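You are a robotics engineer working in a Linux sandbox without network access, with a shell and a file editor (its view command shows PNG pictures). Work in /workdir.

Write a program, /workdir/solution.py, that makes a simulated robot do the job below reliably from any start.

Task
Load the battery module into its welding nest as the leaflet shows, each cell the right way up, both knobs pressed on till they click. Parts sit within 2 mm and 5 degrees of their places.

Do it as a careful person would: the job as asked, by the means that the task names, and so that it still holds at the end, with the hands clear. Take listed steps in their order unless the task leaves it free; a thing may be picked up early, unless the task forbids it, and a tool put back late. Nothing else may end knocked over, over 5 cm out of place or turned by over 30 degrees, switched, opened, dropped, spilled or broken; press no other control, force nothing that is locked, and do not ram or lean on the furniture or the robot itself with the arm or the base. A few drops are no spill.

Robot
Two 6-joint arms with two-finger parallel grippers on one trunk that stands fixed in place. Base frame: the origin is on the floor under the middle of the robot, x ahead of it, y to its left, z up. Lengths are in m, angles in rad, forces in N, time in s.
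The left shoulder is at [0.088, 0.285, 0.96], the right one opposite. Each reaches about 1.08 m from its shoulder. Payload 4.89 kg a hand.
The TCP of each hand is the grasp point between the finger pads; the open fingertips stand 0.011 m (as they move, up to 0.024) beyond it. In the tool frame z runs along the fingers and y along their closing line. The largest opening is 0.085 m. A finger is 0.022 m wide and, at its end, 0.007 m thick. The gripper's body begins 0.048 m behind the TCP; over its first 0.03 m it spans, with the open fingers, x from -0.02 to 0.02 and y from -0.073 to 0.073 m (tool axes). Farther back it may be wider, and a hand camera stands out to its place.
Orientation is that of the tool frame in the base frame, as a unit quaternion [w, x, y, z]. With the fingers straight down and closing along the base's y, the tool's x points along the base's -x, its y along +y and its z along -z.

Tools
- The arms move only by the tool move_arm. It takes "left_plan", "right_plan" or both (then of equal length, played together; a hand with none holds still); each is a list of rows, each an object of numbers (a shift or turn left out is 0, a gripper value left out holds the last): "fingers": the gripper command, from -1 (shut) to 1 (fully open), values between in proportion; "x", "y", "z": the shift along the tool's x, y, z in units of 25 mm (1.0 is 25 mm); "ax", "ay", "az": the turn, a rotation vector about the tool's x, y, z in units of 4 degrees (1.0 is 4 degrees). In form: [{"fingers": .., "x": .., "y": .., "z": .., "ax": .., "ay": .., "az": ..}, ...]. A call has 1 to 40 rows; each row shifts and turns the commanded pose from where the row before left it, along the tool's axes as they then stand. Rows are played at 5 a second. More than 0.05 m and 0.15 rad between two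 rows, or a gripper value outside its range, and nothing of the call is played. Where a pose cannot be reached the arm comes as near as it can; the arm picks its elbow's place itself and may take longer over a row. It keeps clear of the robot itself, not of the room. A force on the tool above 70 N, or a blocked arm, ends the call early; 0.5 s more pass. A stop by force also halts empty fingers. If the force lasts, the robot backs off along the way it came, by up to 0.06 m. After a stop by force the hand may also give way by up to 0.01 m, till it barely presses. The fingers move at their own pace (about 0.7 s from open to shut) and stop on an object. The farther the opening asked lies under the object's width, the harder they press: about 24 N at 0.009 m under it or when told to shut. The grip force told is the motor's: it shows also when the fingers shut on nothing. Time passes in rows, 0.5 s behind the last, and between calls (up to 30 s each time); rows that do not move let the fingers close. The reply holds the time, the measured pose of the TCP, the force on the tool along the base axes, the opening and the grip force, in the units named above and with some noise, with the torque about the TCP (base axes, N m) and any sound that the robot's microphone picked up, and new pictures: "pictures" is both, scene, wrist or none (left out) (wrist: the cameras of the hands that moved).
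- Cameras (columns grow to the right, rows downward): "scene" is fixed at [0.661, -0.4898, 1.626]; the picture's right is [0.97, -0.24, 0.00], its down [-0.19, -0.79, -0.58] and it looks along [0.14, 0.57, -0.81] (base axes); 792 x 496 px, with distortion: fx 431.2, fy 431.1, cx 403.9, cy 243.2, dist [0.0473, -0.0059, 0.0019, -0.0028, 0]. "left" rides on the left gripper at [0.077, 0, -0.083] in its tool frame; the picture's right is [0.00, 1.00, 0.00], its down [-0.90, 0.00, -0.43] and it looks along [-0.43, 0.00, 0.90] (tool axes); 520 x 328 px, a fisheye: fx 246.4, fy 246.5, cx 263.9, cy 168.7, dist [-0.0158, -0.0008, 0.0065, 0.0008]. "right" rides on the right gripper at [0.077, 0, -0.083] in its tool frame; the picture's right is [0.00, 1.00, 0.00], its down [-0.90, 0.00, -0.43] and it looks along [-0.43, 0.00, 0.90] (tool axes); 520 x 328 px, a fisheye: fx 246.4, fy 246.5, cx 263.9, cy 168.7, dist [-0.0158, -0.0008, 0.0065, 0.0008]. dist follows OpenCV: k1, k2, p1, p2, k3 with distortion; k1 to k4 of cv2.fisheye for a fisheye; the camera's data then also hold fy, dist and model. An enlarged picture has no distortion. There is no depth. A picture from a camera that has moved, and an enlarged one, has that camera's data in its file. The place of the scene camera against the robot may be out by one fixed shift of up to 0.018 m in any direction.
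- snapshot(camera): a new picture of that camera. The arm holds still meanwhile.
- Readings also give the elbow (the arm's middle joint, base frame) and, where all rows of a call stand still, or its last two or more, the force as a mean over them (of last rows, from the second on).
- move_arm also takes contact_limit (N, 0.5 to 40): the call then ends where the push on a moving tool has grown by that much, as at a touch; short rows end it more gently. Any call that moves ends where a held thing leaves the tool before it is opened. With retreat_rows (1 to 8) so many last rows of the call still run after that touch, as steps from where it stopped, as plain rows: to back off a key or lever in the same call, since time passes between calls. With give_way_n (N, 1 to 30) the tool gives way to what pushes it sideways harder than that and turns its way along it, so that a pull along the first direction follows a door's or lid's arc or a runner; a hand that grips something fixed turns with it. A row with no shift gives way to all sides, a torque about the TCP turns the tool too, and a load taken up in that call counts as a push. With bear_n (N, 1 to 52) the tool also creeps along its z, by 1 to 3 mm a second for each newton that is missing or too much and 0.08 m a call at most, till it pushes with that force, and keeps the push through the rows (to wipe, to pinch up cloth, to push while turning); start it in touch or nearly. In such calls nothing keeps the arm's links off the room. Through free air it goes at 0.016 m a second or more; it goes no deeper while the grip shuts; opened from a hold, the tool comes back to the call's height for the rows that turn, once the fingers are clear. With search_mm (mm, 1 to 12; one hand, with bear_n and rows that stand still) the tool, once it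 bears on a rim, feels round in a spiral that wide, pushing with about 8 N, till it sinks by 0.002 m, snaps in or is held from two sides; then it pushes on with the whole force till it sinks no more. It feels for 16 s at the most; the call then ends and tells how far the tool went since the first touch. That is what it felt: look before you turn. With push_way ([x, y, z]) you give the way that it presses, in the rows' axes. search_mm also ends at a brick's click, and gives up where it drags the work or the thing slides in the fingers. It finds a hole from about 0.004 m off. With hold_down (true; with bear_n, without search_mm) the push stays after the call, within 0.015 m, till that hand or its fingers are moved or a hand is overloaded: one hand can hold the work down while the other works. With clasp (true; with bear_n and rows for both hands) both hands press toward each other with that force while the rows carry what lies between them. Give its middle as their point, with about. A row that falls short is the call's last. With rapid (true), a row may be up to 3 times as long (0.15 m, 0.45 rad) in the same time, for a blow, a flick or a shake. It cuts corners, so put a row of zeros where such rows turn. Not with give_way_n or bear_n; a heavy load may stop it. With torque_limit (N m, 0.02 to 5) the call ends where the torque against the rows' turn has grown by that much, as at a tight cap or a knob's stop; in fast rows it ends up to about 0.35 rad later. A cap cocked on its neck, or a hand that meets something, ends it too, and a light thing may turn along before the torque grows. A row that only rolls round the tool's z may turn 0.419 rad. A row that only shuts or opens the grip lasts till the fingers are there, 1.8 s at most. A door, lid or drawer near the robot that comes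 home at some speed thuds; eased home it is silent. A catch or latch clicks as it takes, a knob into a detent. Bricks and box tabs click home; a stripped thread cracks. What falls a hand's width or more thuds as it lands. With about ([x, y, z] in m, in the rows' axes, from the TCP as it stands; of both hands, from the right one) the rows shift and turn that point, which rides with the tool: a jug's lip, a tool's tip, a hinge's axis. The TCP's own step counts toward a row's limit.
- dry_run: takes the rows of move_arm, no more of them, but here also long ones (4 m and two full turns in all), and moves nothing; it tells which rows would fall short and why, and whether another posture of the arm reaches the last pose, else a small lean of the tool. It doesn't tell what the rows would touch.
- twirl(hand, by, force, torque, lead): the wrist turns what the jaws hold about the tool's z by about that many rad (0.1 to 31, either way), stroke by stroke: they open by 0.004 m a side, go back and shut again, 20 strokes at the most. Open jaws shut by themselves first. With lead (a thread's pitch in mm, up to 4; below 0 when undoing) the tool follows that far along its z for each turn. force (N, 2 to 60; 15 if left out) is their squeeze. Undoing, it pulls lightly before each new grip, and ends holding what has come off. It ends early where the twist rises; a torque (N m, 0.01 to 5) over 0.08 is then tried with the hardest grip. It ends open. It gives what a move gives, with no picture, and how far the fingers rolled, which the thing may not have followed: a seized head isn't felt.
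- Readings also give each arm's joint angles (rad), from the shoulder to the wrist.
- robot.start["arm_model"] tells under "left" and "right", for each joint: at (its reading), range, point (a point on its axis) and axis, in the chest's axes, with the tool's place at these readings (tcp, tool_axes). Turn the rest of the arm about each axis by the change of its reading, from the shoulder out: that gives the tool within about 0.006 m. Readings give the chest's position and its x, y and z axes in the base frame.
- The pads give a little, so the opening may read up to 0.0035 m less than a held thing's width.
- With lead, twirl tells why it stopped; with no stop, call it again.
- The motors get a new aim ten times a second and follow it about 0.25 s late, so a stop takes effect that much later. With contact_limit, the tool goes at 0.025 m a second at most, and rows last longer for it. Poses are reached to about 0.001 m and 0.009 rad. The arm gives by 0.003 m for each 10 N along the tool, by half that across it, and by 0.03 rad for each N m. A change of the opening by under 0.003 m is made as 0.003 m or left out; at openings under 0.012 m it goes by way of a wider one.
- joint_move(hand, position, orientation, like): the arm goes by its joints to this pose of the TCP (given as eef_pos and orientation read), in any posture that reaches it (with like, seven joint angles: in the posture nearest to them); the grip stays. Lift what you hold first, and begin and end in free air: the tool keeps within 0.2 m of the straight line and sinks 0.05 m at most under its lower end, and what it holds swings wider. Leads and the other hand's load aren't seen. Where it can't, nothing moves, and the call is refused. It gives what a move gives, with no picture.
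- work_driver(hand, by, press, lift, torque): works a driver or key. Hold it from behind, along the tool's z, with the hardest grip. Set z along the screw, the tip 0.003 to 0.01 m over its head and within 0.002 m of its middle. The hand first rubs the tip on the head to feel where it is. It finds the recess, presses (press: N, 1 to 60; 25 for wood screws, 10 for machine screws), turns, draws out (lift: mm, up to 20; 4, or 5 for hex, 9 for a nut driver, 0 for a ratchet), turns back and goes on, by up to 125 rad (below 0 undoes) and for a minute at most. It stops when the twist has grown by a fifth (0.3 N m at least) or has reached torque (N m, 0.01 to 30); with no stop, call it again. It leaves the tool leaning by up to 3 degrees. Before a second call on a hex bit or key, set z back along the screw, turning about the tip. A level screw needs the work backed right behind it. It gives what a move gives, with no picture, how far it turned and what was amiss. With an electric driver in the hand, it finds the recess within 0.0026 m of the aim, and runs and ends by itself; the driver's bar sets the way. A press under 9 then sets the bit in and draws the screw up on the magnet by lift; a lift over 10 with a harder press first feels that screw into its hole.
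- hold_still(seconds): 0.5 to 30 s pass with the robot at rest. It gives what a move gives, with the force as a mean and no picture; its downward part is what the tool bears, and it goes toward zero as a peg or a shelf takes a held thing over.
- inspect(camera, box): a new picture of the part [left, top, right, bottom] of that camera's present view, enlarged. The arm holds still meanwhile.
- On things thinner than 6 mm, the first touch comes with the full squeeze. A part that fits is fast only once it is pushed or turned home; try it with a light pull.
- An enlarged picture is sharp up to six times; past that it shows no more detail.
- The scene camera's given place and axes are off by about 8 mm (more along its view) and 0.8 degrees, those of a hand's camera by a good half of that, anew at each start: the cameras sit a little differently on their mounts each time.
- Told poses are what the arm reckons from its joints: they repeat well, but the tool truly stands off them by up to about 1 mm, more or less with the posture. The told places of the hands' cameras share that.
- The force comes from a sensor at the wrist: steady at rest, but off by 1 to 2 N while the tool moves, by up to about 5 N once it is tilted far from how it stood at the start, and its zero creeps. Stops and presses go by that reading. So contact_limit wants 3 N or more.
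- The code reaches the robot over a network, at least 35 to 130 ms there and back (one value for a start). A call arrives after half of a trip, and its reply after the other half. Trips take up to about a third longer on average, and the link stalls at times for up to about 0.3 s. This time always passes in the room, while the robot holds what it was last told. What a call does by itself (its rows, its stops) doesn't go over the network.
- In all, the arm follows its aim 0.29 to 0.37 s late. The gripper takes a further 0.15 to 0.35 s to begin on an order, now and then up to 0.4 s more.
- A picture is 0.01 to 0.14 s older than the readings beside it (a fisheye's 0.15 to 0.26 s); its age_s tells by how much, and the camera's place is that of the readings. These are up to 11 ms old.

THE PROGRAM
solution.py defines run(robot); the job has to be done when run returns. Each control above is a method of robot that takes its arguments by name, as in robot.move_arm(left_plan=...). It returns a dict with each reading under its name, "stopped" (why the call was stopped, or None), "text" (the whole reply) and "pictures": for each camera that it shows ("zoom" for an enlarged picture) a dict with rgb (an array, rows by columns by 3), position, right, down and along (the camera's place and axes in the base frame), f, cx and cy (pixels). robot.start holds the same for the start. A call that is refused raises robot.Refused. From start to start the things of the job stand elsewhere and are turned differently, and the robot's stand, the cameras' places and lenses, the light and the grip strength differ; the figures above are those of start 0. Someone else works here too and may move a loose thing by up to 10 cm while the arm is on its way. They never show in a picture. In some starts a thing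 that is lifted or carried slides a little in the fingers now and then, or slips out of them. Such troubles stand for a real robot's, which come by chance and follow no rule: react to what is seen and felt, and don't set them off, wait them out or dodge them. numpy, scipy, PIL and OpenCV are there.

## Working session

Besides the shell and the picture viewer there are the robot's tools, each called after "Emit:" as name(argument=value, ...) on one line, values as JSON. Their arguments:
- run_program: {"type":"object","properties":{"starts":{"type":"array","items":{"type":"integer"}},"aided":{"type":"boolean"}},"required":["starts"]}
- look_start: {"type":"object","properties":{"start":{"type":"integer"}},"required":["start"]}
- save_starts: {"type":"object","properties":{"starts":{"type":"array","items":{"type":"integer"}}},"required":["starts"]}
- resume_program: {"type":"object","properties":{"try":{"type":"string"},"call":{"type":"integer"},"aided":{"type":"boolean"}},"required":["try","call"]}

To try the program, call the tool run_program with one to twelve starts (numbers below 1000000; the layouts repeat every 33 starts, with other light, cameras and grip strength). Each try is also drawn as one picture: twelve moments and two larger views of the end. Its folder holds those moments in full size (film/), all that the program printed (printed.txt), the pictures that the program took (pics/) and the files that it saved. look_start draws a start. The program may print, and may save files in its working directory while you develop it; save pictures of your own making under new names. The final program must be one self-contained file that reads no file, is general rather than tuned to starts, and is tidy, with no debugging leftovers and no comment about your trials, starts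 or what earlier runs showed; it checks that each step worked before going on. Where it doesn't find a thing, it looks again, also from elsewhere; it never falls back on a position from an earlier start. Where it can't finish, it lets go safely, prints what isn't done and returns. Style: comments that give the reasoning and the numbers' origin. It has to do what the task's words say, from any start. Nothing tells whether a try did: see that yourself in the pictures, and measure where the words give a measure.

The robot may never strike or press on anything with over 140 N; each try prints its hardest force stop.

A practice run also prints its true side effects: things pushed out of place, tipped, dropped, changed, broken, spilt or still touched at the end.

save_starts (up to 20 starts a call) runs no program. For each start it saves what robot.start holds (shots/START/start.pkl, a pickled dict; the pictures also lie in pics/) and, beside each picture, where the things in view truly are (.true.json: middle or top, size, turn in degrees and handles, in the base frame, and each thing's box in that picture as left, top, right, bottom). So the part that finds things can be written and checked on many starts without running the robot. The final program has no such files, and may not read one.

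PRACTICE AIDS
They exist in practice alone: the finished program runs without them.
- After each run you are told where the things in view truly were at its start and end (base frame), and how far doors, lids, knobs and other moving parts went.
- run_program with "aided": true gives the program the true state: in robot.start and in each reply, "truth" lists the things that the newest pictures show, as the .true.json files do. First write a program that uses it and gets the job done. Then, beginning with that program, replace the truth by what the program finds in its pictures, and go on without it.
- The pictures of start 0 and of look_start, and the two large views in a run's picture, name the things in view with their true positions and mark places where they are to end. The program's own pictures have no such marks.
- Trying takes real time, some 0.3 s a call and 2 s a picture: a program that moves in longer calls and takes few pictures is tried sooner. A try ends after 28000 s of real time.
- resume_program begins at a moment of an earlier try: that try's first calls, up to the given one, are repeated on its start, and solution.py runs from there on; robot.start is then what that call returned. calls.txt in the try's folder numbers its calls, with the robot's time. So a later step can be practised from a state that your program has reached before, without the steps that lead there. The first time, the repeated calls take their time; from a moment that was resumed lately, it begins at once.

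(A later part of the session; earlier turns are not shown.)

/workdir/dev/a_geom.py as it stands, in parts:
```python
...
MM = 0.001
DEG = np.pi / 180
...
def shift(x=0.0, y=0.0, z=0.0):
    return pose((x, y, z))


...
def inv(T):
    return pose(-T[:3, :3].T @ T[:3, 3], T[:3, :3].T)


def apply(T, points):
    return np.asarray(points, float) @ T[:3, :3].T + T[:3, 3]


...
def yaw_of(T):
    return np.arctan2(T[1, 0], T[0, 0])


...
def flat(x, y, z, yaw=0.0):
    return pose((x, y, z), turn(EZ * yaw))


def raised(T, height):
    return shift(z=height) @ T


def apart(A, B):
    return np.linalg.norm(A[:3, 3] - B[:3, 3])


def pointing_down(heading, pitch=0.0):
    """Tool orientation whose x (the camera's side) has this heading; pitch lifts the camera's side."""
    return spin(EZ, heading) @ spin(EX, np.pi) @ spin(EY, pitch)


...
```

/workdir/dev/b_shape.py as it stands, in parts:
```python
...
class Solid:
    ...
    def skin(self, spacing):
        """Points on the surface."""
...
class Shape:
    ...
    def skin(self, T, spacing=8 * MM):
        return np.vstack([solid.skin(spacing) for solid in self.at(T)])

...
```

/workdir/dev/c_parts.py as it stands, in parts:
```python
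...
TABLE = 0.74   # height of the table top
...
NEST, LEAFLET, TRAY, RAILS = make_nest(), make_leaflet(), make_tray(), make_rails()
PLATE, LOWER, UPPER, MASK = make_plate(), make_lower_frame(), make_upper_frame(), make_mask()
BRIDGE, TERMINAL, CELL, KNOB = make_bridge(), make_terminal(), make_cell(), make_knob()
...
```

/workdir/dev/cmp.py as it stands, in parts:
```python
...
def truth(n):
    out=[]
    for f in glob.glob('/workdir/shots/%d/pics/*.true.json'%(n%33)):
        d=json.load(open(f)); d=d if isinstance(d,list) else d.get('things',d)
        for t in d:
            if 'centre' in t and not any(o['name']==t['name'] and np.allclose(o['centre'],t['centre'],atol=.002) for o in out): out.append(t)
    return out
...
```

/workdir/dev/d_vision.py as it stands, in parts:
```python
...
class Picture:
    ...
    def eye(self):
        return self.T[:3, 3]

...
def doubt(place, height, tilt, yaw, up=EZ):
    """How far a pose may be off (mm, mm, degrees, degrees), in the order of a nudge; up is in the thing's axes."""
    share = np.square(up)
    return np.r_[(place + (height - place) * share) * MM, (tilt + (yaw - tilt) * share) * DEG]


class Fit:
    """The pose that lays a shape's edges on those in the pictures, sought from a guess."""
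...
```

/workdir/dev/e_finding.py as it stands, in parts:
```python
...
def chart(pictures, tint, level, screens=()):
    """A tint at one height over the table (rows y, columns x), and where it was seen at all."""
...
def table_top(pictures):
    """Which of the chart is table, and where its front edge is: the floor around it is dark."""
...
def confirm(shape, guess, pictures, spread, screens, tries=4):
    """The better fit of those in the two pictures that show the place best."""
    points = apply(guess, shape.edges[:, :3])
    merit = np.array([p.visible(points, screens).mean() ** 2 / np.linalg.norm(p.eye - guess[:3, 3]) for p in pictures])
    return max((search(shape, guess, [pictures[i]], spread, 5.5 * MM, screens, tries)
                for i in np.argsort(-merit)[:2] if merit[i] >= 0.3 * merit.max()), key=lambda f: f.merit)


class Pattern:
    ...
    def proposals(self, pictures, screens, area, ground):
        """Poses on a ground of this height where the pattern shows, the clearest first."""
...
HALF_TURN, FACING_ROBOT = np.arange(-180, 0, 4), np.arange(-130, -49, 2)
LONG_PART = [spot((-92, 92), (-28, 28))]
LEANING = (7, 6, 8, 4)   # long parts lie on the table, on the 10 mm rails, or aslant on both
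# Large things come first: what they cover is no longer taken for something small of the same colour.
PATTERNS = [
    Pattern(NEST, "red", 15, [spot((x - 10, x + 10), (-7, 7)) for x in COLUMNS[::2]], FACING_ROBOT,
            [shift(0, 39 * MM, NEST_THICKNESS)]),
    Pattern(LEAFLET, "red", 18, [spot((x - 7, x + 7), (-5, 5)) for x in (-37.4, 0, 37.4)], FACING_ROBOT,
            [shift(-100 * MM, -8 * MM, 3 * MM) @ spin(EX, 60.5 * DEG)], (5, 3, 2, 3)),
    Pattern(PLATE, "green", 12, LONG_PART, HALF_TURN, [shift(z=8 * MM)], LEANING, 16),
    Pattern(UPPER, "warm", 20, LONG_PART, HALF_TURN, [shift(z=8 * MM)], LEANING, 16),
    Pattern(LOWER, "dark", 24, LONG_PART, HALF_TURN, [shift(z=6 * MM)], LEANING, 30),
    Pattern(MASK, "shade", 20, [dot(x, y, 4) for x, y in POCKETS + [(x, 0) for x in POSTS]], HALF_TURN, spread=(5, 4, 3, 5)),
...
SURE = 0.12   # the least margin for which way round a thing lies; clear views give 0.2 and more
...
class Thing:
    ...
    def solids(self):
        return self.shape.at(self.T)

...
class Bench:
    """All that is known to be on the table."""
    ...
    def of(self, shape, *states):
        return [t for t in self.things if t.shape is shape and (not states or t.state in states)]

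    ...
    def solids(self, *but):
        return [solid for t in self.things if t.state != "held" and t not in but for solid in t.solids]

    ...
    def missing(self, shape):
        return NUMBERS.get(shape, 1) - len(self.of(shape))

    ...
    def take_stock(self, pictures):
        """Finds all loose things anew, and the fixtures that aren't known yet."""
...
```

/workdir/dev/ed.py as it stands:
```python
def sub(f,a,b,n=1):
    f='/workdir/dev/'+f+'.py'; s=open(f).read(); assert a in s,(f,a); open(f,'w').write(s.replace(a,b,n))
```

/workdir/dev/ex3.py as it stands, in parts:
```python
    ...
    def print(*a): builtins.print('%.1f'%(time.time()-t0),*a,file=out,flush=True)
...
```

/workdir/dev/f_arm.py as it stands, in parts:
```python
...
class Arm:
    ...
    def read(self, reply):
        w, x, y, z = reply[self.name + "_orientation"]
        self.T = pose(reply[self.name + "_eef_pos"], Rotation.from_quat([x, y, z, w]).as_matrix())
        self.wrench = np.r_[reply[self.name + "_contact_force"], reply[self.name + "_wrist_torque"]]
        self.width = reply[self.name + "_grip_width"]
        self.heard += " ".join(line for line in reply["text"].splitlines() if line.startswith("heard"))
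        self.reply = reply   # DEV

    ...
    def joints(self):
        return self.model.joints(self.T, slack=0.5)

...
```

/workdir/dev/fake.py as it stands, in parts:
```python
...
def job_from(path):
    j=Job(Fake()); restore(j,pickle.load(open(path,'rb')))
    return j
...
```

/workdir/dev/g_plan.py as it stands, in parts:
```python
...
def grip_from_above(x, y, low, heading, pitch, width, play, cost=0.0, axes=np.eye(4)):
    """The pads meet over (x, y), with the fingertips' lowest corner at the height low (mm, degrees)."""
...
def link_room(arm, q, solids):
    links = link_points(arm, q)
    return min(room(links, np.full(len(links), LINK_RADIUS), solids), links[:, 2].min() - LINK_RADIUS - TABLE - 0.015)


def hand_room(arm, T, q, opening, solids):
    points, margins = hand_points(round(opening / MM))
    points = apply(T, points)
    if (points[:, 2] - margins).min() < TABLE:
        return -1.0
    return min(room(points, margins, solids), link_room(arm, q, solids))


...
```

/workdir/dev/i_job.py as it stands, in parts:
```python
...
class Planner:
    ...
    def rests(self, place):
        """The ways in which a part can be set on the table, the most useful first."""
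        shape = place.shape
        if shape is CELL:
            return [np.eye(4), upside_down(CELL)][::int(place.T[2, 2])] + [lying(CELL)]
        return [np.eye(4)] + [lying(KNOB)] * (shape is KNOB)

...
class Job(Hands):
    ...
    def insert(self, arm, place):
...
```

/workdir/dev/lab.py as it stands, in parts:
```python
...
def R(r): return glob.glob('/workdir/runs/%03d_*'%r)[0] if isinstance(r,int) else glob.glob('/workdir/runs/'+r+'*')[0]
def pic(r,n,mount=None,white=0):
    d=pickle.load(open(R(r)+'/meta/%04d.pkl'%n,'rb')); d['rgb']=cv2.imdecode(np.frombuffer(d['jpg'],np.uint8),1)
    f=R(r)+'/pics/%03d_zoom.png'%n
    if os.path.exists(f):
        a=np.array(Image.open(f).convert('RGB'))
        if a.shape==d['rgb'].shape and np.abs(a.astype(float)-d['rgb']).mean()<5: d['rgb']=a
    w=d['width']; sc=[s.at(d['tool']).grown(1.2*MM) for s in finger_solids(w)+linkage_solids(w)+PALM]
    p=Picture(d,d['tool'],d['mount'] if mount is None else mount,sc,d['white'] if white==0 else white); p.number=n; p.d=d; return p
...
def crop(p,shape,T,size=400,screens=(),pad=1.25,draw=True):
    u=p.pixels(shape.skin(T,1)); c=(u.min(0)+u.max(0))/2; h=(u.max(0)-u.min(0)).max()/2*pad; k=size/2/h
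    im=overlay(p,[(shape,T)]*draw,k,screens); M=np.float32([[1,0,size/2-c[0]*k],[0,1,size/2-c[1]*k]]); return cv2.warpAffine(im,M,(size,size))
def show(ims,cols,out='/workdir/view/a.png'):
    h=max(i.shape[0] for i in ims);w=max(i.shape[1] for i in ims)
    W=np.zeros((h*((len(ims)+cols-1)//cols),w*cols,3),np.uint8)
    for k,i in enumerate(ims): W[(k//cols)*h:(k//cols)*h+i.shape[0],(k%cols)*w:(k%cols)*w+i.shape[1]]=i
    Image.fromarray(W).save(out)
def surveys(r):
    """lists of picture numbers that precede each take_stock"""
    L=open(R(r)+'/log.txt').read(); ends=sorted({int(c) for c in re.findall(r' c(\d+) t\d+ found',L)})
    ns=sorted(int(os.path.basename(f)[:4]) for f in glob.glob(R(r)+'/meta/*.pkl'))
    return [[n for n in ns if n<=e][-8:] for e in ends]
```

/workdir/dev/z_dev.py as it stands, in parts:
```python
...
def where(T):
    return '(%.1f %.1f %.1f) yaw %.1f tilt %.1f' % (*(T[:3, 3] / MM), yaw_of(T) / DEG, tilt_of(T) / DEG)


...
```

View /workdir/view/a.png

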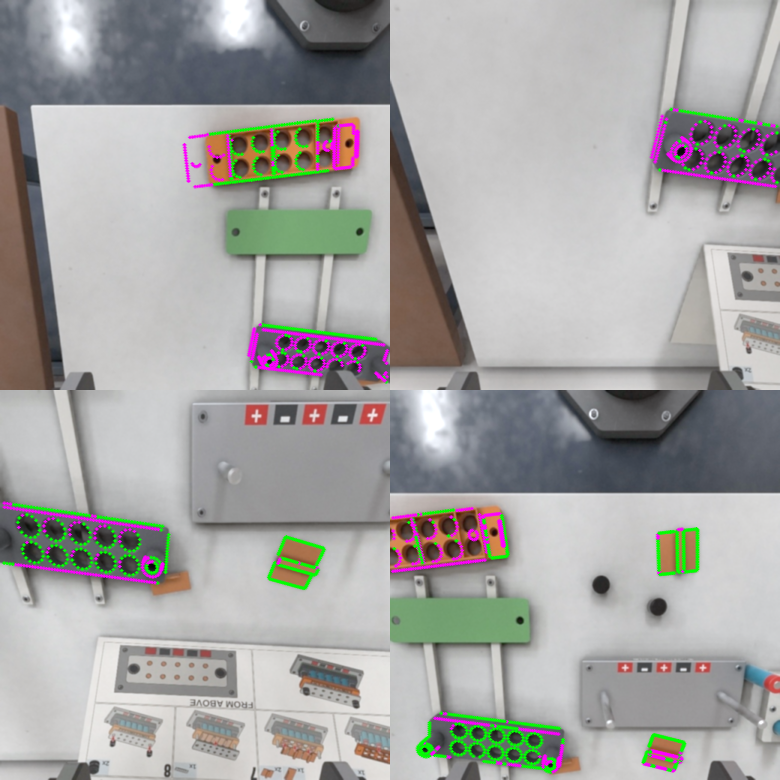

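```bash
cd /workdir; cat dev/d_vision.py
```

```text
# ----------------------------------------------------------------------------------------------
# Pictures, and fitting a shape's edges to them.
# ----------------------------------------------------------------------------------------------

def ramp(value, low, high):
    return np.clip((value - low) / (high - low), 0, 1)


class Picture:
    """An enlarged picture (it has no distortion), white-balanced so that the table reads about 1."""

    def __init__(self, data, tool, mount, screens=(), white=None):
        self.tool, self.mount, self.screens = tool, mount, list(screens)
        self.focal, self.centre = float(data["f"]), np.array([data["cx"], data["cy"]], float)
        rgb = np.asarray(data["rgb"], np.float32)
        self.size = np.array(rgb.shape[1::-1])
        if white is None:
            # The table is the largest pale area in a wide view; its median colour serves as white.
            some = rgb[::4, ::4].reshape(-1, 3)
            pale = some[some.min(axis=1) > 0.62 * some.max(axis=1)]
            pale = pale if len(pale) > 200 else some
            bright = pale.sum(axis=1)
            white = np.median(pale[bright > 0.62 * np.percentile(bright, 92)], axis=0)
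        self.white = white
        self.image = cv2.GaussianBlur(rgb / np.maximum(white, 1), (0, 0), 0.9)

    @property
    def T(self):
        return self.tool @ self.mount

    @property
    def eye(self):
        return self.T[:3, 3]

    def project(self, X):
        """Pixels of points given in the camera's axes."""
        return X[..., :2] / np.maximum(X[..., 2:], 1e-3) * self.focal + self.centre

    def pixels(self, points):
        return self.project(apply(inv(self.T), points))

    def sample(self, pixels):
        grid = np.asarray(pixels, np.float32)
        return cv2.remap(self.image, grid[..., 0], grid[..., 1], cv2.INTER_LINEAR, borderMode=cv2.BORDER_REPLICATE)

    def colours(self, points):
        return self.sample(self.pixels(points)[None])[0]

    def visible(self, points, solids=()):
        u = self.pixels(points)
        seen = (u > 3).all(axis=1) & (u < self.size - 4).all(axis=1)
        if seen.any():
            eye, middle = self.eye, points.mean(axis=0)
            solids = self.screens + list(solids)
            spread = np.linalg.norm(points - middle, axis=1).max()
            centres = np.reshape([solid.T[:3, 3] for solid in solids], (-1, 3))
            for solid, aside in zip(solids, np.linalg.norm(np.cross(centres - eye, unit(middle - eye)), axis=1)):
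                if aside < solid.radius + spread:
                    seen &= ~solid.hides(eye, points)
        return seen

    def free(self, solids, level):
        """Mask of the pixels that see down to this height past the hand and the given solids."""
        mask = np.ones(self.image.shape[:2], np.uint8)
        for solid in self.screens + list(solids):
            points = solid.skin(0.01)
            X = apply(inv(self.T), points[points[:, 2] > level - 2 * MM])
            X = X[X[:, 2] > 0.01]
            if len(X) > 2:
                cv2.fillConvexPoly(mask, cv2.convexHull(self.project(X).astype(np.int32)), 0)
        return mask.astype(np.float32)


class Matches:
    """For each visible edge point of a shape, the nearest fitting edge in one picture."""

    def __init__(self, picture, shape, T, reach, screens=(), creases=True):
        self.picture = picture
        point, tangent, outward, colour, crease = shape.seen_from(apply(inv(T), picture.eye))
        own = [solid.grown(-0.45 * MM) for solid in shape.at(T)]
        keep = picture.visible(apply(T, point), own + list(screens)) & (creases | ~crease)
        self.point, tangent, outward, colour = point[keep], tangent[keep], outward[keep], colour[keep]
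        self.crease, self.count, self.share = crease[keep], int(keep.sum()), keep.mean()
        if not self.count:
            return
        C = inv(picture.T) @ T
        X = apply(C, self.point)
        u = picture.project(X)
        along = unit(picture.project(apply(C, self.point + 1e-4 * tangent)) - u)
        self.normal = np.c_[along[:, 1], -along[:, 0]]
        out = picture.project(apply(C, self.point + 1e-4 * outward)) - u
        self.normal *= np.where((self.normal * out).sum(axis=1) < 0, -1, 1)[:, None]
        self.pixel = X[:, 2] / picture.focal

        span = np.maximum(reach / self.pixel, 2.0)
        steps = np.arange(-np.ceil(span.max()) - 2, np.ceil(span.max()) + 3)
        line = u[:, None] + steps[None, :, None] * self.normal[:, None]
        profile = sum(picture.sample(line + side * along[:, None]) for side in (-1.5, 0, 1.5)) / 3
        change, steps = profile[:, :-2] - profile[:, 2:], steps[1:-1]
        strength = np.where(colour.any(axis=1)[:, None], (change * colour[:, None]).sum(axis=2),
                            np.linalg.norm(change, axis=2) * 0.58)
        # A change is judged against the brightness there, so that edges on black parts count too.
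        floor = 0.008 + 0.028 * profile[:, 1:-1].mean(axis=2)
        peak = np.zeros(strength.shape, bool)
        peak[:, 1:-1] = (strength[:, 1:-1] >= strength[:, :-2]) & (strength[:, 1:-1] > strength[:, 2:])
        peak &= (strength > floor) & (np.abs(steps) <= span[:, None])
        merit = np.where(peak, strength * np.exp(-(steps / span[:, None]) ** 2), 0)
        i, best = np.arange(self.count), np.clip(merit.argmax(axis=1), 1, len(steps) - 2)
        a, b, c = strength[i, best - 1], strength[i, best], strength[i, best + 1]
        where = steps[best] + np.clip(0.5 * (a - c) / np.minimum(a - 2 * b + c, -1e-9), -1, 1)
        self.found = merit.max(axis=1) > 0
        self.quality = self.found * np.clip(b / (3 * floor[i, best]), 0, 1)
        self.target = u + where[:, None] * self.normal

    def miss(self, T):
        """How far each edge lies from its match, as a length at the thing's distance."""
        u = self.picture.project(apply(inv(self.picture.T) @ T, self.point))
        return ((u - self.target) * self.normal).sum(axis=1) * self.pixel

    def slopes(self, T):
        """Change of the misses with a nudge of the thing, and with a nudge of the camera."""
        C, picture = inv(self.picture.T) @ T, self.picture
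        X = apply(C, self.point)
        u = picture.project(X)
        g = np.stack([((picture.project(X + 1e-5 * e) - u) * self.normal).sum(axis=1) for e in np.eye(3)], axis=1)
        g *= self.pixel[:, None] / 1e-5
        own = g @ C[:3, :3]
        return np.c_[own, np.cross(self.point, own)], -np.c_[g, np.cross(X, g)]

    def weights(self, miss, reach):
        # Neighbouring points err alike, so each counts as if it were good to 0.5 mm or a pixel.
        return self.quality / (1 + (miss / (0.3 * reach)) ** 2) ** 2 / (0.5 * MM + self.pixel) ** 2


def doubt(place, height, tilt, yaw, up=EZ):
    """How far a pose may be off (mm, mm, degrees, degrees), in the order of a nudge; up is in the thing's axes."""
    share = np.square(up)
    return np.r_[(place + (height - place) * share) * MM, (tilt + (yaw - tilt) * share) * DEG]


class Fit:
    """The pose that lays a shape's edges on those in the pictures, sought from a guess."""

    REACHES = np.array([12, 8, 5.5, 4, 2.8, 2, 1.4, 1, 0.7, 0.7]) * MM

    def __init__(self, shape, guess, pictures, spread, reach=4 * MM, screens=(), start=None):
        self.shape, self.T = shape, guess if start is None else start
        self.score = self.merit = self.detail = self.count = 0
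        self.error = np.full(6, np.inf)   # DEV
        prior = np.diag(1 / spread ** 2)
        for r in self.REACHES[self.REACHES <= reach * 1.01]:
            sets = [Matches(p, shape, self.T, r, screens, r < 3 * MM) for p in pictures]
            sets = [m for m in sets if m.count]
            if not sets:
                return
            for _ in range(3):
                H, g = prior.copy(), prior @ offset(guess, self.T)
                for m in sets:
                    miss, J = m.miss(self.T), m.slopes(self.T)[0]
                    w = m.weights(miss, r)
                    H += J.T @ (J * w[:, None])
                    g += J.T @ (w * miss)
                self.T = nudge(self.T, -np.linalg.solve(H, g))
        # The score is the share of the visible outline that has a matching edge right on it.
        hits = np.concatenate([m.found & (np.abs(m.miss(self.T)) < 0.3 * MM + 0.5 * m.pixel) for m in sets])
        outline = ~np.concatenate([m.crease for m in sets])
        self.sets, self.count = sets, outline.sum()
        self.score = hits[outline].mean() if self.count else 0.0
        self.detail = hits.mean()   # with the faint edges within, which show only in some light
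        self.merit = self.score * np.sqrt(max(m.share for m in sets))   # a thing that is mostly hidden proves less
        self.error = np.sqrt(np.diag(np.linalg.inv(H)))   # DEV


def search(shape, guess, pictures, spread, reach, screens=(), tries=12):
    """The best fit from the guess and, unless that is convincing, from starts scattered about it."""
    middle = pose(shape.solids[0].T[:3, 3])
    steps = np.random.default_rng(0).uniform(-1.4, 1.4, (tries, 6)) * spread
    best = Fit(shape, guess, pictures, spread, reach, screens)
    for step in steps:
        if best.score > 0.8 or not best.count:
            break
        fit = Fit(shape, guess, pictures, spread, reach, screens, nudge(guess @ middle, step) @ inv(middle))
        best = max(best, fit, key=lambda f: f.merit)
    # A row of like holes also fits, though less well, one hole along.
    shifted = [best.T @ shift(x) for x in (shape.pitch, -shape.pitch) if x and best.score < 0.8]
    return max([best] + [Fit(shape, T, pictures, spread, reach, screens) for T in shifted], key=lambda f: f.merit)


def adjust_mount(mount, nominal, sightings):
    """The camera's mount that best explains several sightings (shape, pose, spread, pictures) together."""
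    poses = [T for _, T, _, _ in sightings]
    for reach in np.repeat(Fit.REACHES[4:], 2):
        # A hand's camera sits within about 0.45 degrees of its nominal aim.
        H = np.diag(1 / np.concatenate([doubt(10, 10, 0.45, 0.45)] + [spread for _, _, spread, _ in sightings]) ** 2)
        g = H @ np.concatenate([offset(nominal, mount)] + [offset(s[1], T) for s, T in zip(sightings, poses)])
        for i, ((shape, _, _, pictures), T) in enumerate(zip(sightings, poses)):
            for picture in pictures:
                picture.mount = mount
                m = Matches(picture, shape, T, reach)
                if m.count:
                    miss, J = m.miss(T), np.zeros((m.count, len(g)))
                    J[:, 6 * i + 6:6 * i + 12], J[:, :6] = m.slopes(T)
                    w = m.weights(miss, reach)
                    H += J.T @ (J * w[:, None])
                    g += J.T @ (w * miss)
        steps = -np.linalg.solve(H, g).reshape(-1, 6)
        mount, poses = nudge(mount, steps[0]), [nudge(T, step) for T, step in zip(poses, steps[1:])]
    return mount, poses
```

```bash
cd /workdir; export OPENBLAS_NUM_THREADS=1; cat > /tmp/q.py <<'E'
exec(open('/workdir/dev/lab.py').read())
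r='020_start57'
j=job_from(R(r)+'/meta/0041.state')
ps=[pic(r,n) for n in surveys(r)[0]]
known=[s for t in j.bench.things if t.shape in (NEST,LEAFLET,PLATE) for s in t.solids]
table,front=table_top(ps); print(front)
P=PATTERNS[3]
for g in itertools.islice(P.proposals(ps,known,table,TABLE),4):
    f=confirm(UPPER,g@P.rests[0],ps,doubt(*P.spread),known,P.tries); print(where(g),'->',where(f.T),f.score,f.merit,f.sets[0].picture.number)
shown,seen=chart(ps,'warm',TABLE+.02,known)
wide = cv2.morphologyEx(np.maximum(shown, ~seen), cv2.MORPH_OPEN, np.ones((41, 41), np.uint8))
sh=np.maximum(shown - wide, 0) * table
show([np.dstack([np.uint8(x*255)]*3)[100:400] for x in (shown,wide,sh)],3)
E
python3 /tmp/q.py
```

```text
0.5840000000000001
(640.0 -336.0 740.0) yaw -84.0 tilt 0.0 -> (638.5 -335.9 742.2) yaw -83.6 tilt 1.2 0.6746987951807228 0.6328449630110573 13
(634.0 -282.0 740.0) yaw -84.0 tilt 0.0 -> (636.1 -312.1 744.2) yaw -83.3 tilt 4.6 0.452 0.42531654878063074 13
(646.0 -390.0 740.0) yaw -84.0 tilt 0.0 -> (641.4 -362.6 745.9) yaw -83.1 tilt 3.9 0.5341365461847389 0.5007192901711857 13
(866.0 -698.0 740.0) yaw -180.0 tilt 0.0 -> (892.0 -692.8 746.3) yaw -179.9 tilt 1.7 0.2535211267605634 0.19185820523103636 13
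```

```bash
cd /workdir; export OPENBLAS_NUM_THREADS=1; cat > /tmp/q.py <<'E'
exec(open('/workdir/dev/lab.py').read())
r='020_start57'
ps=[pic(r,n) for n in surveys(r)[0]]
ims=[]
for T in (flat(.639,-.336,.74,96*DEG),flat(.639,-.336,.74,-84*DEG),flat(.64,-.3608,.74,-83.6*DEG)):
    f=Fit(UPPER,T,ps[:1],doubt(*LEANING),4*MM); print(where(f.T),f.score,f.detail,f.merit); ims.append(crop(ps[0],UPPER,f.T,520,pad=1.05)[140:380])
f=Fit(UPPER,flat(.64,-.336,.748,-84*DEG),ps[:1],doubt(*LEANING),5.5*MM); print(where(f.T),f.score,f.detail,f.merit); ims.append(crop(ps[0],UPPER,f.T,520,pad=1.05)[140:380])
show(ims,2)
E
python3 /tmp/q.py; grep -n "UPPER" -A14 dev/c_parts.py | sed -n 1,70p
```

```text
(637.2 -335.2 739.1) yaw 96.3 tilt 3.3 0.884 0.8411214953271028 0.8290072888289384
(637.2 -335.2 738.9) yaw -83.7 tilt 3.1 0.888 0.7329192546583851 0.8329143777458388
(640.1 -361.0 739.3) yaw -83.7 tilt 3.2 0.611336032388664 0.6044303797468354 0.5727594784631133
(638.5 -336.0 742.4) yaw -83.5 tilt 1.3 0.6706827309236948 0.5714285714285714 0.62907802870742
159:PLATE, LOWER, UPPER, MASK = make_plate(), make_lower_frame(), make_upper_frame(), make_mask()
160-BRIDGE, TERMINAL, CELL, KNOB = make_bridge(), make_terminal(), make_cell(), make_knob()
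161:LONG_PARTS, BARS = (PLATE, LOWER, UPPER, MASK), (BRIDGE, TERMINAL)
162:LOWER.pitch = UPPER.pitch = MASK.pitch = 26 * MM
163-
164-
165-def lying(shape):
166-    """The pose of a round thing on its side, with its middle over the origin and its top toward x."""
167-    body = shape.solids[0]
168-    return shift(z=body.half[0]) @ spin(EY, np.pi / 2) @ inv(body.T)
169-
170-
171-def upside_down(shape):
172-    return shift(z=shape.skin(np.eye(4), 1)[:, 2].max()) @ spin(EX, np.pi)
173-
174-
175-class Place:
176-    """Where a part belongs, in the nest's axes. It meets its guide (post, pocket, bay) entry above its seat."""
--
191:            Place("upper cell frame", UPPER, 0, 0, 62, 45),
192-            Place("terminal bus bar", TERMINAL, 52, 0, 74, 4, (1.5, 2.5)),
193-            Place("left bridge bus bar", BRIDGE, -39, 0, 74, 4, (1.5, 2.5)),
194-            Place("middle bridge bus bar", BRIDGE, 13, 0, 74, 4, (1.5, 2.5)),
195-            Place("welding mask", MASK, 0, 0, 76, 16),
196-            Place("left knob", KNOB, -80, 0, 96, 11),
197-            Place("right knob", KNOB, 80, 0, 96, 11)]
198-
199-
200-# The gripper, in the tool's axes.
201-
202-def fingertip(opening):
203-    """How far the fingertips stand beyond the TCP: they ride on 57 mm links (found by touching the table)."""
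204-    return np.sqrt((57 * MM) ** 2 - (opening / 2 - 5.5 * MM) ** 2) - 32.7 * MM
205-
```

View /workdir/view/a.png

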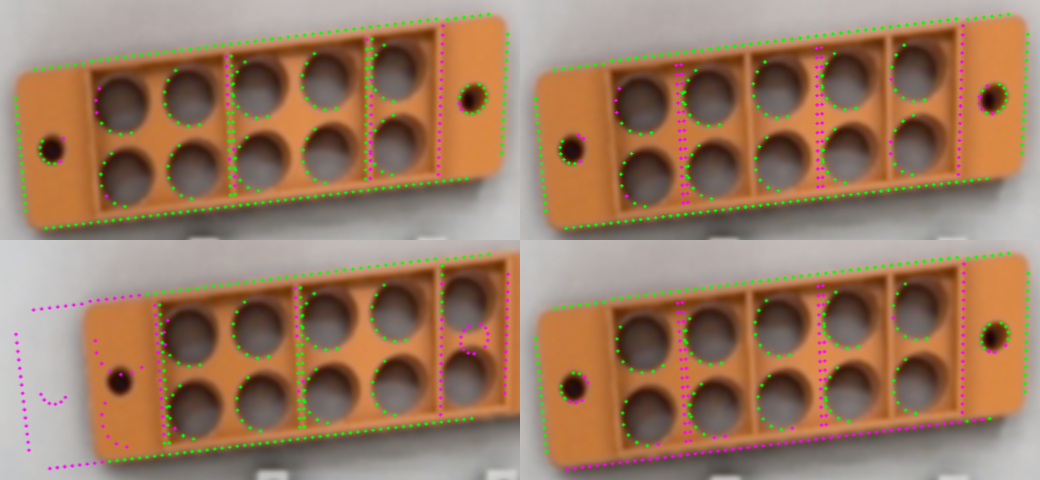

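```bash
cd /workdir; export OPENBLAS_NUM_THREADS=1; cat > /tmp/e.py <<'E'
import sys; sys.path.insert(0,'/workdir/dev')
from ed import sub
sub('d_vision.py','''    # A row of like holes also fits, though less well, one hole along.
    shifted = [best.T @ shift(x) for x in (shape.pitch, -shape.pitch) if x and best.score < 0.8]
    return max([best] + [Fit(shape, T, pictures, spread, reach, screens) for T in shifted], key=lambda f: f.merit)
''','''    # A row of like holes also fits, though less well, a hole or two along.
    for x in (shape.pitch, -shape.pitch):
        while x and best.score < 0.85:
            fit = Fit(shape, best.T @ shift(x), pictures, spread, reach, screens)
            if fit.merit <= best.merit:
                break
            best = fit
    return best
''')
sub('e_finding.py','''LEANING = (7, 6, 8, 4)   # long parts lie on the table, on the 10 mm rails, or aslant on both
''','''# Long parts lie on the table, on the 10 mm rails, or aslant on both.
LOW_OR_HIGH, LEANING = [np.eye(4), shift(z=10 * MM)], (7, 6, 8, 4)
''')
sub('e_finding.py','LONG_PART, HALF_TURN, [shift(z=8 * MM)], LEANING, 16)','LONG_PART, HALF_TURN, LOW_OR_HIGH, LEANING, 10)',2)
sub('e_finding.py','[shift(z=6 * MM)], LEANING, 30)','LOW_OR_HIGH, LEANING, 16)')
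E
cat dev/ed.py; python3 /tmp/e.py
cat > /tmp/q.py <<'E'
exec(open('/workdir/dev/lab.py').read())
j=job_from(R('019_start39')+'/meta/0041.state')
t=j.bench.of(TERMINAL)[0]; solids=j.bench.solids(t)
for arm in j.arms:
  for pitch in (20,30,40,50,60):
    for name,g in (('tab+',grip_from_above(10.5,0,4,90,pitch,1.2,5)),('tab-',grip_from_above(10.5,0,4,-90,pitch,1.2,5)),('x0',grip_from_above(7,0,4.7,0,pitch,28,4)),('x180',grip_from_above(7,0,4.7,180,pitch,28,4))):
        q=arm.model.joints(t.T@g.G)
        if q is not None: print(arm.name,pitch,name,q,'room',hand_room(arm,t.T@g.G,q,g.opening,solids),link_room(arm,q,solids),hand_room(arm,t.T@g.G,q,g.opening,[]),arm.model.joints(raised(t.T@g.G,.088)) is not None)
print([(x.shape.name,where(x.T)) for x in j.bench.things if apart(x.T,t.T)<.2])
E
python3 /tmp/q.py; sed -n 205,249p dev/c_parts.py; cat dev/f_arm.py
```

```text
def sub(f,a,b,n=1):
    f='/workdir/dev/'+f+'.py'; s=open(f).read(); assert a in s,(f,a); open(f,'w').write(s.replace(a,b,n))
[('cell tray', '(856.3 136.4 740.1) yaw -90.0 tilt 0.0'), ('battery cell', '(883.0 31.7 740.0) yaw -0.0 tilt 0.1'), ('battery cell', '(883.1 82.7 740.0) yaw 0.0 tilt 0.1'), ('battery cell', '(828.9 82.7 740.0) yaw -0.0 tilt 0.0'), ('battery cell', '(883.3 134.8 740.0) yaw -0.0 tilt 0.1'), ('terminal bus bar', '(1016.5 27.5 740.0) yaw 70.7 tilt 0.0')]


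def strut(a, b, width, thickness):
    """A link from a to b (y, z in mm), this wide along x."""
    a, b = np.r_[0, a] * MM, np.r_[0, b] * MM
    z = unit(b - a)
    return Solid(pose((a + b) / 2, np.c_[EX, np.cross(z, EX), z]),
                 (width / 2 * MM, thickness / 2 * MM, np.linalg.norm(b - a) / 2 + 6 * MM))


def finger_solids(opening):
    y, tip = opening / 2 / MM, fingertip(opening) / MM
    solids = []
    for side in (-1, 1):
        pad = (side * y, side * (y + 7))
        solids += [block((-11, 11), pad, (tip - 38, tip - 3)), block((-8, 8), pad, (tip - 3, tip)),
                   block((-7.5, 7.5), (side * (y + 7), side * (y + 13)), (tip - 42, tip - 5))]
    return solids


def linkage_solids(opening):
    y, tip = opening / 2 / MM, fingertip(opening) / MM
    solids = []
    for side in (-1, 1):
        solids += [strut((side * (y + 7), tip - 48), (side * (y + 25), tip - 53), 28, 20),
                   strut((side * (y + 7), tip - 48), (side * 13, -81), 39, 13),
                   strut((side * (y + 25), tip - 53), (side * (58 + y / 6), -82), 28, 16)]
    return solids


PALM = [block((-20, 20), (-42, 42), (-90, -48))]
HOUSINGS = [drum(0, 0, 43, (-200, -86)), block((-56, -25), (-20, 20), (-132, -88)),   # base, and the box on its back
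            block((58, 104), (-18, 18), (-118, -76)), block((30, 90), (-12, 12), (-150, -100))]   # camera, bracket
PADS_AXES = pose(rotation=np.c_[EZ, EX, EY])


def make_pads(opening):
    """Edges of the two pads, in axes whose z is the closing line: far side, tip, and the rubber's front seam."""
    s = Shape("pads")
    y, tip = opening / 2 / MM, fingertip(opening) / MM
    for side in (-1, 1):
        s.edge(line((tip - 35, -11), (tip - 7, -11), 24, (0, -1)), side * y, DARK, face=-side, crease=False)
        s.edge(line((tip, -5), (tip, 4), 16, (1, 0)), side * y, DARK, face=-side, crease=False)
        s.edge(line((tip - 35, 11), (tip - 7, 11), 24, (0, 1)), side * (y + 1.5), DARK, face=-side, paint=True)
    return s


# ----------------------------------------------------------------------------------------------
# One arm: moving, gripping and looking.
# ----------------------------------------------------------------------------------------------

class Mishap(Exception):
    """A step didn't go as planned; the job takes a new look and tries again."""


class Impasse(Exception):
    """No way is left to go on."""


WIDE_OPEN = 85 * MM
# Where the hand's camera is said to sit. The true place is measured at the start (Arm.calibrate).
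CAMERA = pose((0.077, 0, -0.083), np.c_[EY, (-0.903, 0, -0.4297), (-0.4297, 0, 0.903)])


def straight(A, B, step=0.04):
    """Poses from A (left out) to B, at most so far apart and within a row's turn."""
    d = offset(A, B)
    n = int(max(np.linalg.norm(d[:3]) / step, np.linalg.norm(d[3:]) / 0.13)) + 1
    return [nudge(A, d * (i + 1) / n) for i in range(n)]


class Arm:
    def __init__(self, robot, name):
        self.robot, self.name = robot, name
        self.model = Kinematics(robot.start["arm_model"][name], robot.start["chest position"])
        self.side = 1 if name == "left" else -1
        view = robot.start["pictures"][name]
        self.focal, self.centre, self.size = view["f"], np.array([view["cx"], view["cy"]]), view["rgb"].shape[1::-1]
        self.home = shift(0.52, 0.45 * self.side, 1.08) @ pointing_down(np.pi)   # out of the other arm's way
        self.mount, self.white = CAMERA, None
        self.nest = None   # the nest's pose as this arm last saw it; the arms differ by a millimetre or two
        self.load = self.grip = None   # the thing in the hand, and how it is held
        self.heard = ""
        self.read(robot.start)

    def read(self, reply):
        w, x, y, z = reply[self.name + "_orientation"]
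        self.T = pose(reply[self.name + "_eef_pos"], Rotation.from_quat([x, y, z, w]).as_matrix())
        self.wrench = np.r_[reply[self.name + "_contact_force"], reply[self.name + "_wrist_torque"]]
        self.width = reply[self.name + "_grip_width"]
        self.heard += " ".join(line for line in reply["text"].splitlines() if line.startswith("heard"))
        self.reply = reply   # DEV

    @property
    def joints(self):
        return self.model.joints(self.T, slack=0.5)

    def play(self, poses, opening=None, rests=1, **limits):
        """Moves through the poses, one a row. Returns why it stopped early, or None."""
        # Counting from the measured pose makes up for the 0.7 mm by which friction leaves the joints short.
        steps = [offset(A, B) / np.repeat([0.025, 4 * DEG], 3) for A, B in zip([self.T] + poses, poses)]
        rows = [dict(zip(("x", "y", "z", "ax", "ay", "az"), step.tolist())) for step in steps]
        self.aim = poses[-1] if poses else self.T   # DEV
        rows += [{} for _ in range(rests)]   # the arm catches up in one; over more, the force is averaged
        if opening is not None:
            rows[0]["fingers"] = float(np.clip(2 * opening / WIDE_OPEN - 1, -1, 1))
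        for part in np.array_split(np.arange(len(rows)), -(-len(rows) // 40)):
            reply = self.robot.move_arm(**{self.name + "_plan": [rows[i] for i in part]}, **limits)
            self.read(reply)
            note_move(self, len(part), limits)   # DEV
            if self.load and ("left the tool" in (reply["stopped"] or "") or self.width < self.grip.width - 4.5 * MM):
                lost, self.load = self.load, None
                lost.state = "loose"
                raise Mishap(f"the {lost.shape.name} slipped out of the fingers")
            if reply["stopped"]:
                return reply["stopped"]
        return None

    def move(self, poses, opening=None):
        """A move that should meet nothing."""
        stopped = self.play(poses, opening)
        if stopped:
            raise Mishap(stopped)

    def feel(self, poses, force, rests=1):
        """A slow move that ends at a touch. Returns whether it did."""
        return bool(self.play(poses, rests=rests, contact_limit=force))

    def fingers(self, opening):
        self.play([], opening)

    def look(self, points):
        """An enlarged picture of the part of the view that holds these points."""
        X = apply(inv(self.T @ self.mount), points)
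        u = self.centre + self.focal * unit(X[:, :2]) * np.arctan2(np.hypot(X[:, 0], X[:, 1]), X[:, 2])[:, None]
        # Beyond 200 px from the middle the fisheye darkens; a box under 90 px shows no more detail.
        low, high = np.maximum(self.centre - 200, 0), np.minimum(self.centre + 200, self.size)
        a, b = np.clip(u.min(axis=0) - 6, low, high), np.clip(u.max(axis=0) + 6, low, high)
        half = np.minimum(max((b - a).max() / 2, 45), (high - low) / 2)
        middle = np.clip((a + b) / 2, low + half, high - half)
        reply = self.robot.inspect(camera=self.name, box=[int(v) for v in np.r_[middle - half, middle + half]])
        hand = finger_solids(self.width) + linkage_solids(self.width) + PALM
        screens = [solid.at(self.T).grown(1.2 * MM) for solid in hand]
        picture = Picture(reply["pictures"]["zoom"], self.T, self.mount, screens, self.white)
        note_picture(self, picture, reply)   # DEV
        return picture

    def look_at_fingers(self):
        picture = self.look(apply(self.T, [(x, y, z) for x in (-0.012, 0.012) for y in (-0.052, 0.052) for z in (-0.03, 0.016)]))
        picture.tool, picture.screens = np.eye(4), []
        return picture

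    def calibrate(self, pictures):
        """The camera's true place on the hand, from where it sees the open pads. It may be 14 mm out."""
        pads, spread = make_pads(self.width), doubt(8, 8, 1.5, 1.5)
        starts = [CAMERA @ shift(x * MM, y * MM, z * MM) @ inv(CAMERA) @ PADS_AXES
                  for x in (-5, 0, 5) for y in (-3, 3) for z in (-12, -6, 0, 6, 12)]
        fit = max((Fit(pads, PADS_AXES, pictures, spread, start=start) for start in starts), key=lambda f: f.score)
        note_fit("pads", fit, PADS_AXES)   # DEV
        if fit.score < 0.65:
            raise Mishap(f"the {self.name} camera doesn't show the fingers clearly")
        self.mount = PADS_AXES @ inv(fit.T) @ CAMERA
        return pads, PADS_AXES, doubt(0.1, 0.1, 0.1, 0.1), picturesTraceback (most recent call last):
  File "/tmp/e.py", line 3, in <module>
    sub('d_vision.py','''    # A row of like holes also fits, though less well, one hole along.
    ~~~^^^^^^^^^^^^^^^^^^^^^^^^^^^^^^^^^^^^^^^^^^^^^^^^^^^^^^^^^^^^^^^^^^^^^^^^^^^^^^^^^^^^^^^^
        shifted = [best.T @ shift(x) for x in (shape.pitch, -shape.pitch) if x and best.score < 0.8]
        ^^^^^^^^^^^^^^^^^^^^^^^^^^^^^^^^^^^^^^^^^^^^^^^^^^^^^^^^^^^^^^^^^^^^^^^^^^^^^^^^^^^^^^^^^^^^
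    ...<8 lines>...
        return best
        ^^^^^^^^^^^
    ''')
    ^^^^
  File "/workdir/dev/ed.py", line 2, in sub
    f='/workdir/dev/'+f+'.py'; s=open(f).read(); assert a in s,(f,a); open(f,'w').write(s.replace(a,b,n))
                                 ~~~~^^^
FileNotFoundError: [Errno 2] No such file or directory: '/workdir/dev/d_vision.py.py'
```

```bash
cd /workdir; export OPENBLAS_NUM_THREADS=1; sed -i "s/\.py',/',/" /tmp/e.py; python3 /tmp/e.py; sed -n '/^class Kinematics/,$p' dev/a_geom.py; grep -n "def pointing_down" -A6 dev/a_geom.py; cat > /tmp/q.py <<'E'
exec(open('/workdir/dev/lab.py').read())
j=job_from(R('019_start39')+'/meta/0041.state')
m=j.robot.start['arm_model']['left']; print(m)
t=j.bench.of(TERMINAL)[0]
a=j.arms[1]
for head in (-22,158):
  for pitch in (-70,-60,-50,-40,-30,-20,0,20,30,40,50,60,70):
    best=None
    for r in np.arange(.85,1.25,.005):
        T=shift(.06+r*np.cos(22*DEG),.42-r*np.sin(22*DEG),.76)@pointing_down(head*DEG,pitch*DEG)
        q=a.model.joints(T)
        if q is not None: best=(round(r,3),q)
    print(head,pitch,best)
E
python3 /tmp/q.py
```

```text
class Kinematics:
    """Closed-form model of one arm (three parallel joints between a vertical one and a wrist)."""

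    def __init__(self, model, chest):
        points, axes = np.array(model["point"]), np.array(model["axis"])
        self.side = np.sign(axes[0, 2])
        self.foot = np.asarray(chest) + np.r_[points[0, :2], points[1, 2]]
        across = axes[1]
        in_plane = lambda v: np.linalg.norm(v - (v @ across) * across)
        self.upper = in_plane(points[3] - points[1])
        self.fore = in_plane(points[4] - points[3])
        self.wrist = abs((points[6] - points[5]) @ axes[5])
        self.hand = abs((np.array(model["tcp"]) - points[5]) @ axes[6])
        self.aside = (points[5] - points[0]) @ across
        self.limits = np.delete(np.array(model["range"]), 2, axis=0) + [0.1, -0.1]
        self.limits[2, 0] = 0.42   # a nearly straight elbow tracks badly; this costs 2 cm of reach
        self.limits[4] = 0.3, np.pi - 0.3   # stay off the wrist's singular postures

    def plane(self, q0):
        a = self.side * q0
        return np.array([np.cos(a), np.sin(a), 0]), np.array([-np.sin(a), np.cos(a), 0])

    def links(self, q):
        """Elbow, the wrist's three joints, and the tool's pose."""
        u, v = self.plane(q[0])
        elbow = self.foot + self.upper * (np.sin(q[1]) * u + np.cos(q[1]) * EZ)
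        first = elbow + self.fore * (np.sin(q[1] + q[2]) * u + np.cos(q[1] + q[2]) * EZ)
        dip = q[1] + q[2] - q[3]
        e = np.cos(dip) * u - np.sin(dip) * EZ
        second = first + self.aside * v
        third = second + self.wrist * e
        z = -(np.cos(dip) * EZ + np.sin(dip) * u) * np.sin(q[4]) + self.side * np.cos(q[4]) * v
        x = -e * np.cos(q[5]) - self.side * np.sin(q[5]) * np.cross(z, e)
        return elbow, first, second, third, pose(third + self.hand * z, np.c_[x, np.cross(z, x), z])

    def forward(self, q):
        return self.links(q)[-1]

    def joints(self, T, slack=0.0):
        """Elbow-up joint angles for a tool pose, or None where it is out of reach."""
        x, z = T[:3, 0], T[:3, 2]
        w = T[:3, 3] - self.hand * z - self.foot
        r = np.hypot(w[0], w[1])
        if r < 0.25:
            return None
        q0 = self.side * (np.arctan2(w[1], w[0]) - np.arcsin(self.aside / r))
        u, v = self.plane(q0)
        q4 = np.arccos(np.clip(self.side * z @ v, -1, 1))
        dip = np.arctan2(-z @ u, -z[2])
        e = np.cos(dip) * u - np.sin(dip) * EZ
        a, b = (w - self.wrist * e) @ u, (w - self.wrist * e)[2]
        c = (a * a + b * b - self.upper ** 2 - self.fore ** 2) / (2 * self.upper * self.fore)
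        if abs(c) > 1:
            return None
        q2 = np.arccos(c)
        q1 = np.arctan2(a, b) - np.arctan2(self.fore * np.sin(q2), self.upper + self.fore * c)
        q5 = self.side * np.arctan2(np.cross(-e, x) @ z, -e @ x)
        q = np.array([q0, q1, q2, q1 + q2 - dip, q4, q5])
        if np.any(q < self.limits[:, 0] - slack) or np.any(q > self.limits[:, 1] + slack):
            return None
        return q
90:def pointing_down(heading, pitch=0.0):
91-    """Tool orientation whose x (the camera's side) has this heading; pitch lifts the camera's side."""
92-    return spin(EZ, heading) @ spin(EX, np.pi) @ spin(EY, pitch)
93-
94-
95-class Kinematics:
96-    """Closed-form model of one arm (three parallel joints between a vertical one and a wrist)."""
{'at': [-0.11257, 0.1789, 0.0, 1.61338, 1.7921, 1.56992, -0.11345], 'range': [[-2.96706, 2.96706], [-1.65806, 1.95477], [0.0, 0.0], [0.03491, 2.86234], [-1.15192, 4.76475], [-2.96706, 2.96706], [-3.05433, 3.05433]], 'point': [[0.06, 0.42, 0.0], [0.0755, 0.2829, 0.0], [0.0755, 0.2829, 0.0], [0.1359, 0.4215, 0.4182], [0.5159, 0.4645, 0.3321], [0.5302, 0.3383, 0.3321], [0.6296, 0.3494, 0.2321]], 'axis': [[0.0, 0.0, -1.0], [-0.1123, 0.9937, 0.0], [0.0, 0.0, 0.0], [-0.1123, 0.9937, 0.0], [0.1123, -0.9937, 0.0], [0.9937, 0.1123, -0.0001], [0.0, 0.0008, 1.0]], 'slides': [False, False, False, False, False, False, False], 'tcp': [0.6296, 0.3493, 0.0901], 'tool_axes': [[-1.0, 0.0009, 0.0], [0.0009, 1.0, -0.0008], [0.0, -0.0008, -1.0]]}
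-22 -70 None
-22 -60 None
-22 -50 None
-22 -40 None
-22 -30 None
-22 -20 None
-22 0 None
-22 20 None
-22 30 None
-22 40 None
-22 50 None
-22 60 None
-22 70 None
158 -70 (np.float64(1.04), array([ 0.22,  1.62,  0.46,  3.3 ,  1.42, -0.06]))
158 -60 (np.float64(1.05), array([ 0.22,  1.56,  0.45,  3.06,  1.43, -0.08]))
158 -50 (np.float64(1.05), array([ 0.23,  1.52,  0.43,  2.81,  1.45, -0.1 ]))
158 -40 (np.float64(1.035), array([ 0.23,  1.45,  0.46,  2.6 ,  1.47, -0.12]))
158 -30 (np.float64(1.015), array([ 0.23,  1.41,  0.43,  2.37,  1.5 , -0.13]))
158 -20 (np.float64(0.985), array([ 0.23,  1.37,  0.43,  2.15,  1.52, -0.14]))
158 0 (np.float64(0.905), array([ 0.24,  1.3 ,  0.46,  1.75,  1.57, -0.15]))
158 20 None
158 30 None
158 40 None
158 50 None
158 60 None
158 70 None
```

```bash
cd /workdir; export OPENBLAS_NUM_THREADS=1; cat > /tmp/e.py <<'E'
import sys; sys.path.insert(0,'/workdir/dev')
from ed import sub
sub('g_plan','PITCHES = (0, 10, -10, 20, -20, 30, 40) ','PITCHES = (0, 10, -10, 20, -20, 30, -30, 40, -37) ')
E
python3 /tmp/e.py; python3 dev/fake.py runs/019_start39/meta/0041.state
cat > dev/stock.py <<'E'
# offline: take_stock on the saved first survey of runs, compared with the truth
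exec(open('/workdir/dev/cmp.py').read().split("for r in sorted")[0])
note=lambda *a:None
def compare(j,n):
    worst=(0,''); bad=[]
    for t in truth(n):
        c=[th for th in j.things if th.shape.name==t['name']]
        if not c: bad.append('MISSING '+t['name']); continue
        mid=lambda th:(lambda s:(s.min(0)+s.max(0))/2)(apply(inv(th.T),th.shape.skin(th.T,1)))
        th=min(c,key=lambda th:np.linalg.norm(apply(th.T,mid(th))-t['centre'])); d=np.linalg.norm(apply(th.T,mid(th))-t['centre'])/MM
        worst=max(worst,(d,t['name']))
        per={'upper cell frame':360,'terminal bus bar':360,'bridge bus bar':180,'battery cell':0,'knob':0}.get(t['name'],180)
        if per:
            e=(yaw_of(th.T)/DEG-t['yaw']+per/2)%per-per/2
            if abs(e)>4 and th.certainty>SURE: bad.append('%s yaw %.0f sure %.2f'%(t['name'],e,th.certainty))
    return 'worst %.1f %s'%worst,bad,[p.shape.name for p in PATTERNS if j.missing(p.shape)]
if sys.argv[0].endswith('stock.py'):
  for r in sys.argv[1:]:
    n=int(r.split('start')[-1]); t=time.time()
    ps=[pic(r,k) for k in surveys(r)[0]]
    b=Bench(); b.take_stock(ps); print(r,*compare(b,n),'%.0fs'%(time.time()-t),flush=True)
E
python3 dev/stock.py 020_start57 020_start52
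```

```text
== runs/019_start39/meta/0041.state
DETOUR terminal bus bar at cell 4 of the front row: (1016.5 27.5 740.0) yaw 70.7 tilt 0.0 -> (716.0 -80.5 740.0) yaw 90.4 tilt 0.0 l G(10 20 29) pitch -30 heading 161 open 12 gap 0.0 cost 1.77+2.36 || l heading -180 open 12 gap 0.0 cost 1.77+0.55 0.5s
23s
020_start57 worst 2.0 upper cell frame ['terminal bus bar yaw 8 sure 0.54'] [] 15s
020_start52 worst 2.3 lower cell frame [] [] 28s
```

```bash
cd /workdir; export OPENBLAS_NUM_THREADS=1; mkdir -p dev/bench; cat >> dev/stock.py <<'E'
    pickle.dump(([(t.shape.name,t.T,t.state,t.certainty) for t in b.things],b.front),open('/workdir/dev/bench/%d.pkl'%n,'wb'))
E
L=$(ls runs | grep -E "^(019|020|018)"); A=$(echo "$L" | sed -n '1~2p'); B=$(echo "$L" | sed -n '2~2p'); (python3 dev/stock.py $A > /tmp/fa.txt 2>&1 &); python3 dev/stock.py $B > /tmp/fb.txt 2>&1; sleep 30; cat /tmp/fa.txt /tmp/fb.txt
```

```text
018_start20 worst 1.9 insulating plate [] [] 16s
019_start33 worst 2.6 battery cell [] [] 15s
019_start38 worst 1.4 insulating plate [] [] 17s
019_start40 worst 1.4 upper cell frame [] [] 12s
019_start42 worst 2.1 insulating plate [] [] 29s
019_start45 worst 4.8 insulating plate [] [] 15s
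019_start47 worst 2.0 lower cell frame [] [] 16s
020_start50 worst 1.8 battery cell [] [] 15s
020_start52 worst 2.3 lower cell frame [] [] 29s
020_start55 worst 1.4 upper cell frame [] [] 16s
020_start57 worst 2.0 upper cell frame ['terminal bus bar yaw 8 sure 0.54'] [] 15s
020_start59 worst 1.7 upper cell frame [] [] 17s
020_start61 worst 2.3 battery cell [] [] 13s
018_start3 worst 1.9 insulating plate [] [] 25s
019_start37 worst 3.6 upper cell frame [] [] 13s
019_start39 worst 2.2 battery cell [] [] 15s
019_start41 worst 1.5 battery cell [] [] 18s
019_start44 worst 2.0 lower cell frame [] [] 13s
019_start46 worst 112.8 battery cell [] ['battery cell'] 40s
019_start49 worst 2.8 upper cell frame [] [] 17s
020_start51 worst 2.5 lower cell frame [] [] 17s
020_start54 worst 1.1 insulating plate [] [] 13s
020_start56 worst 2.4 bridge bus bar [] [] 14s
020_start58 worst 1.5 upper cell frame [] [] 18s
020_start60 worst 4.4 upper cell frame [] [] 16s
020_start63 worst 2.4 insulating plate [] [] 13s
```

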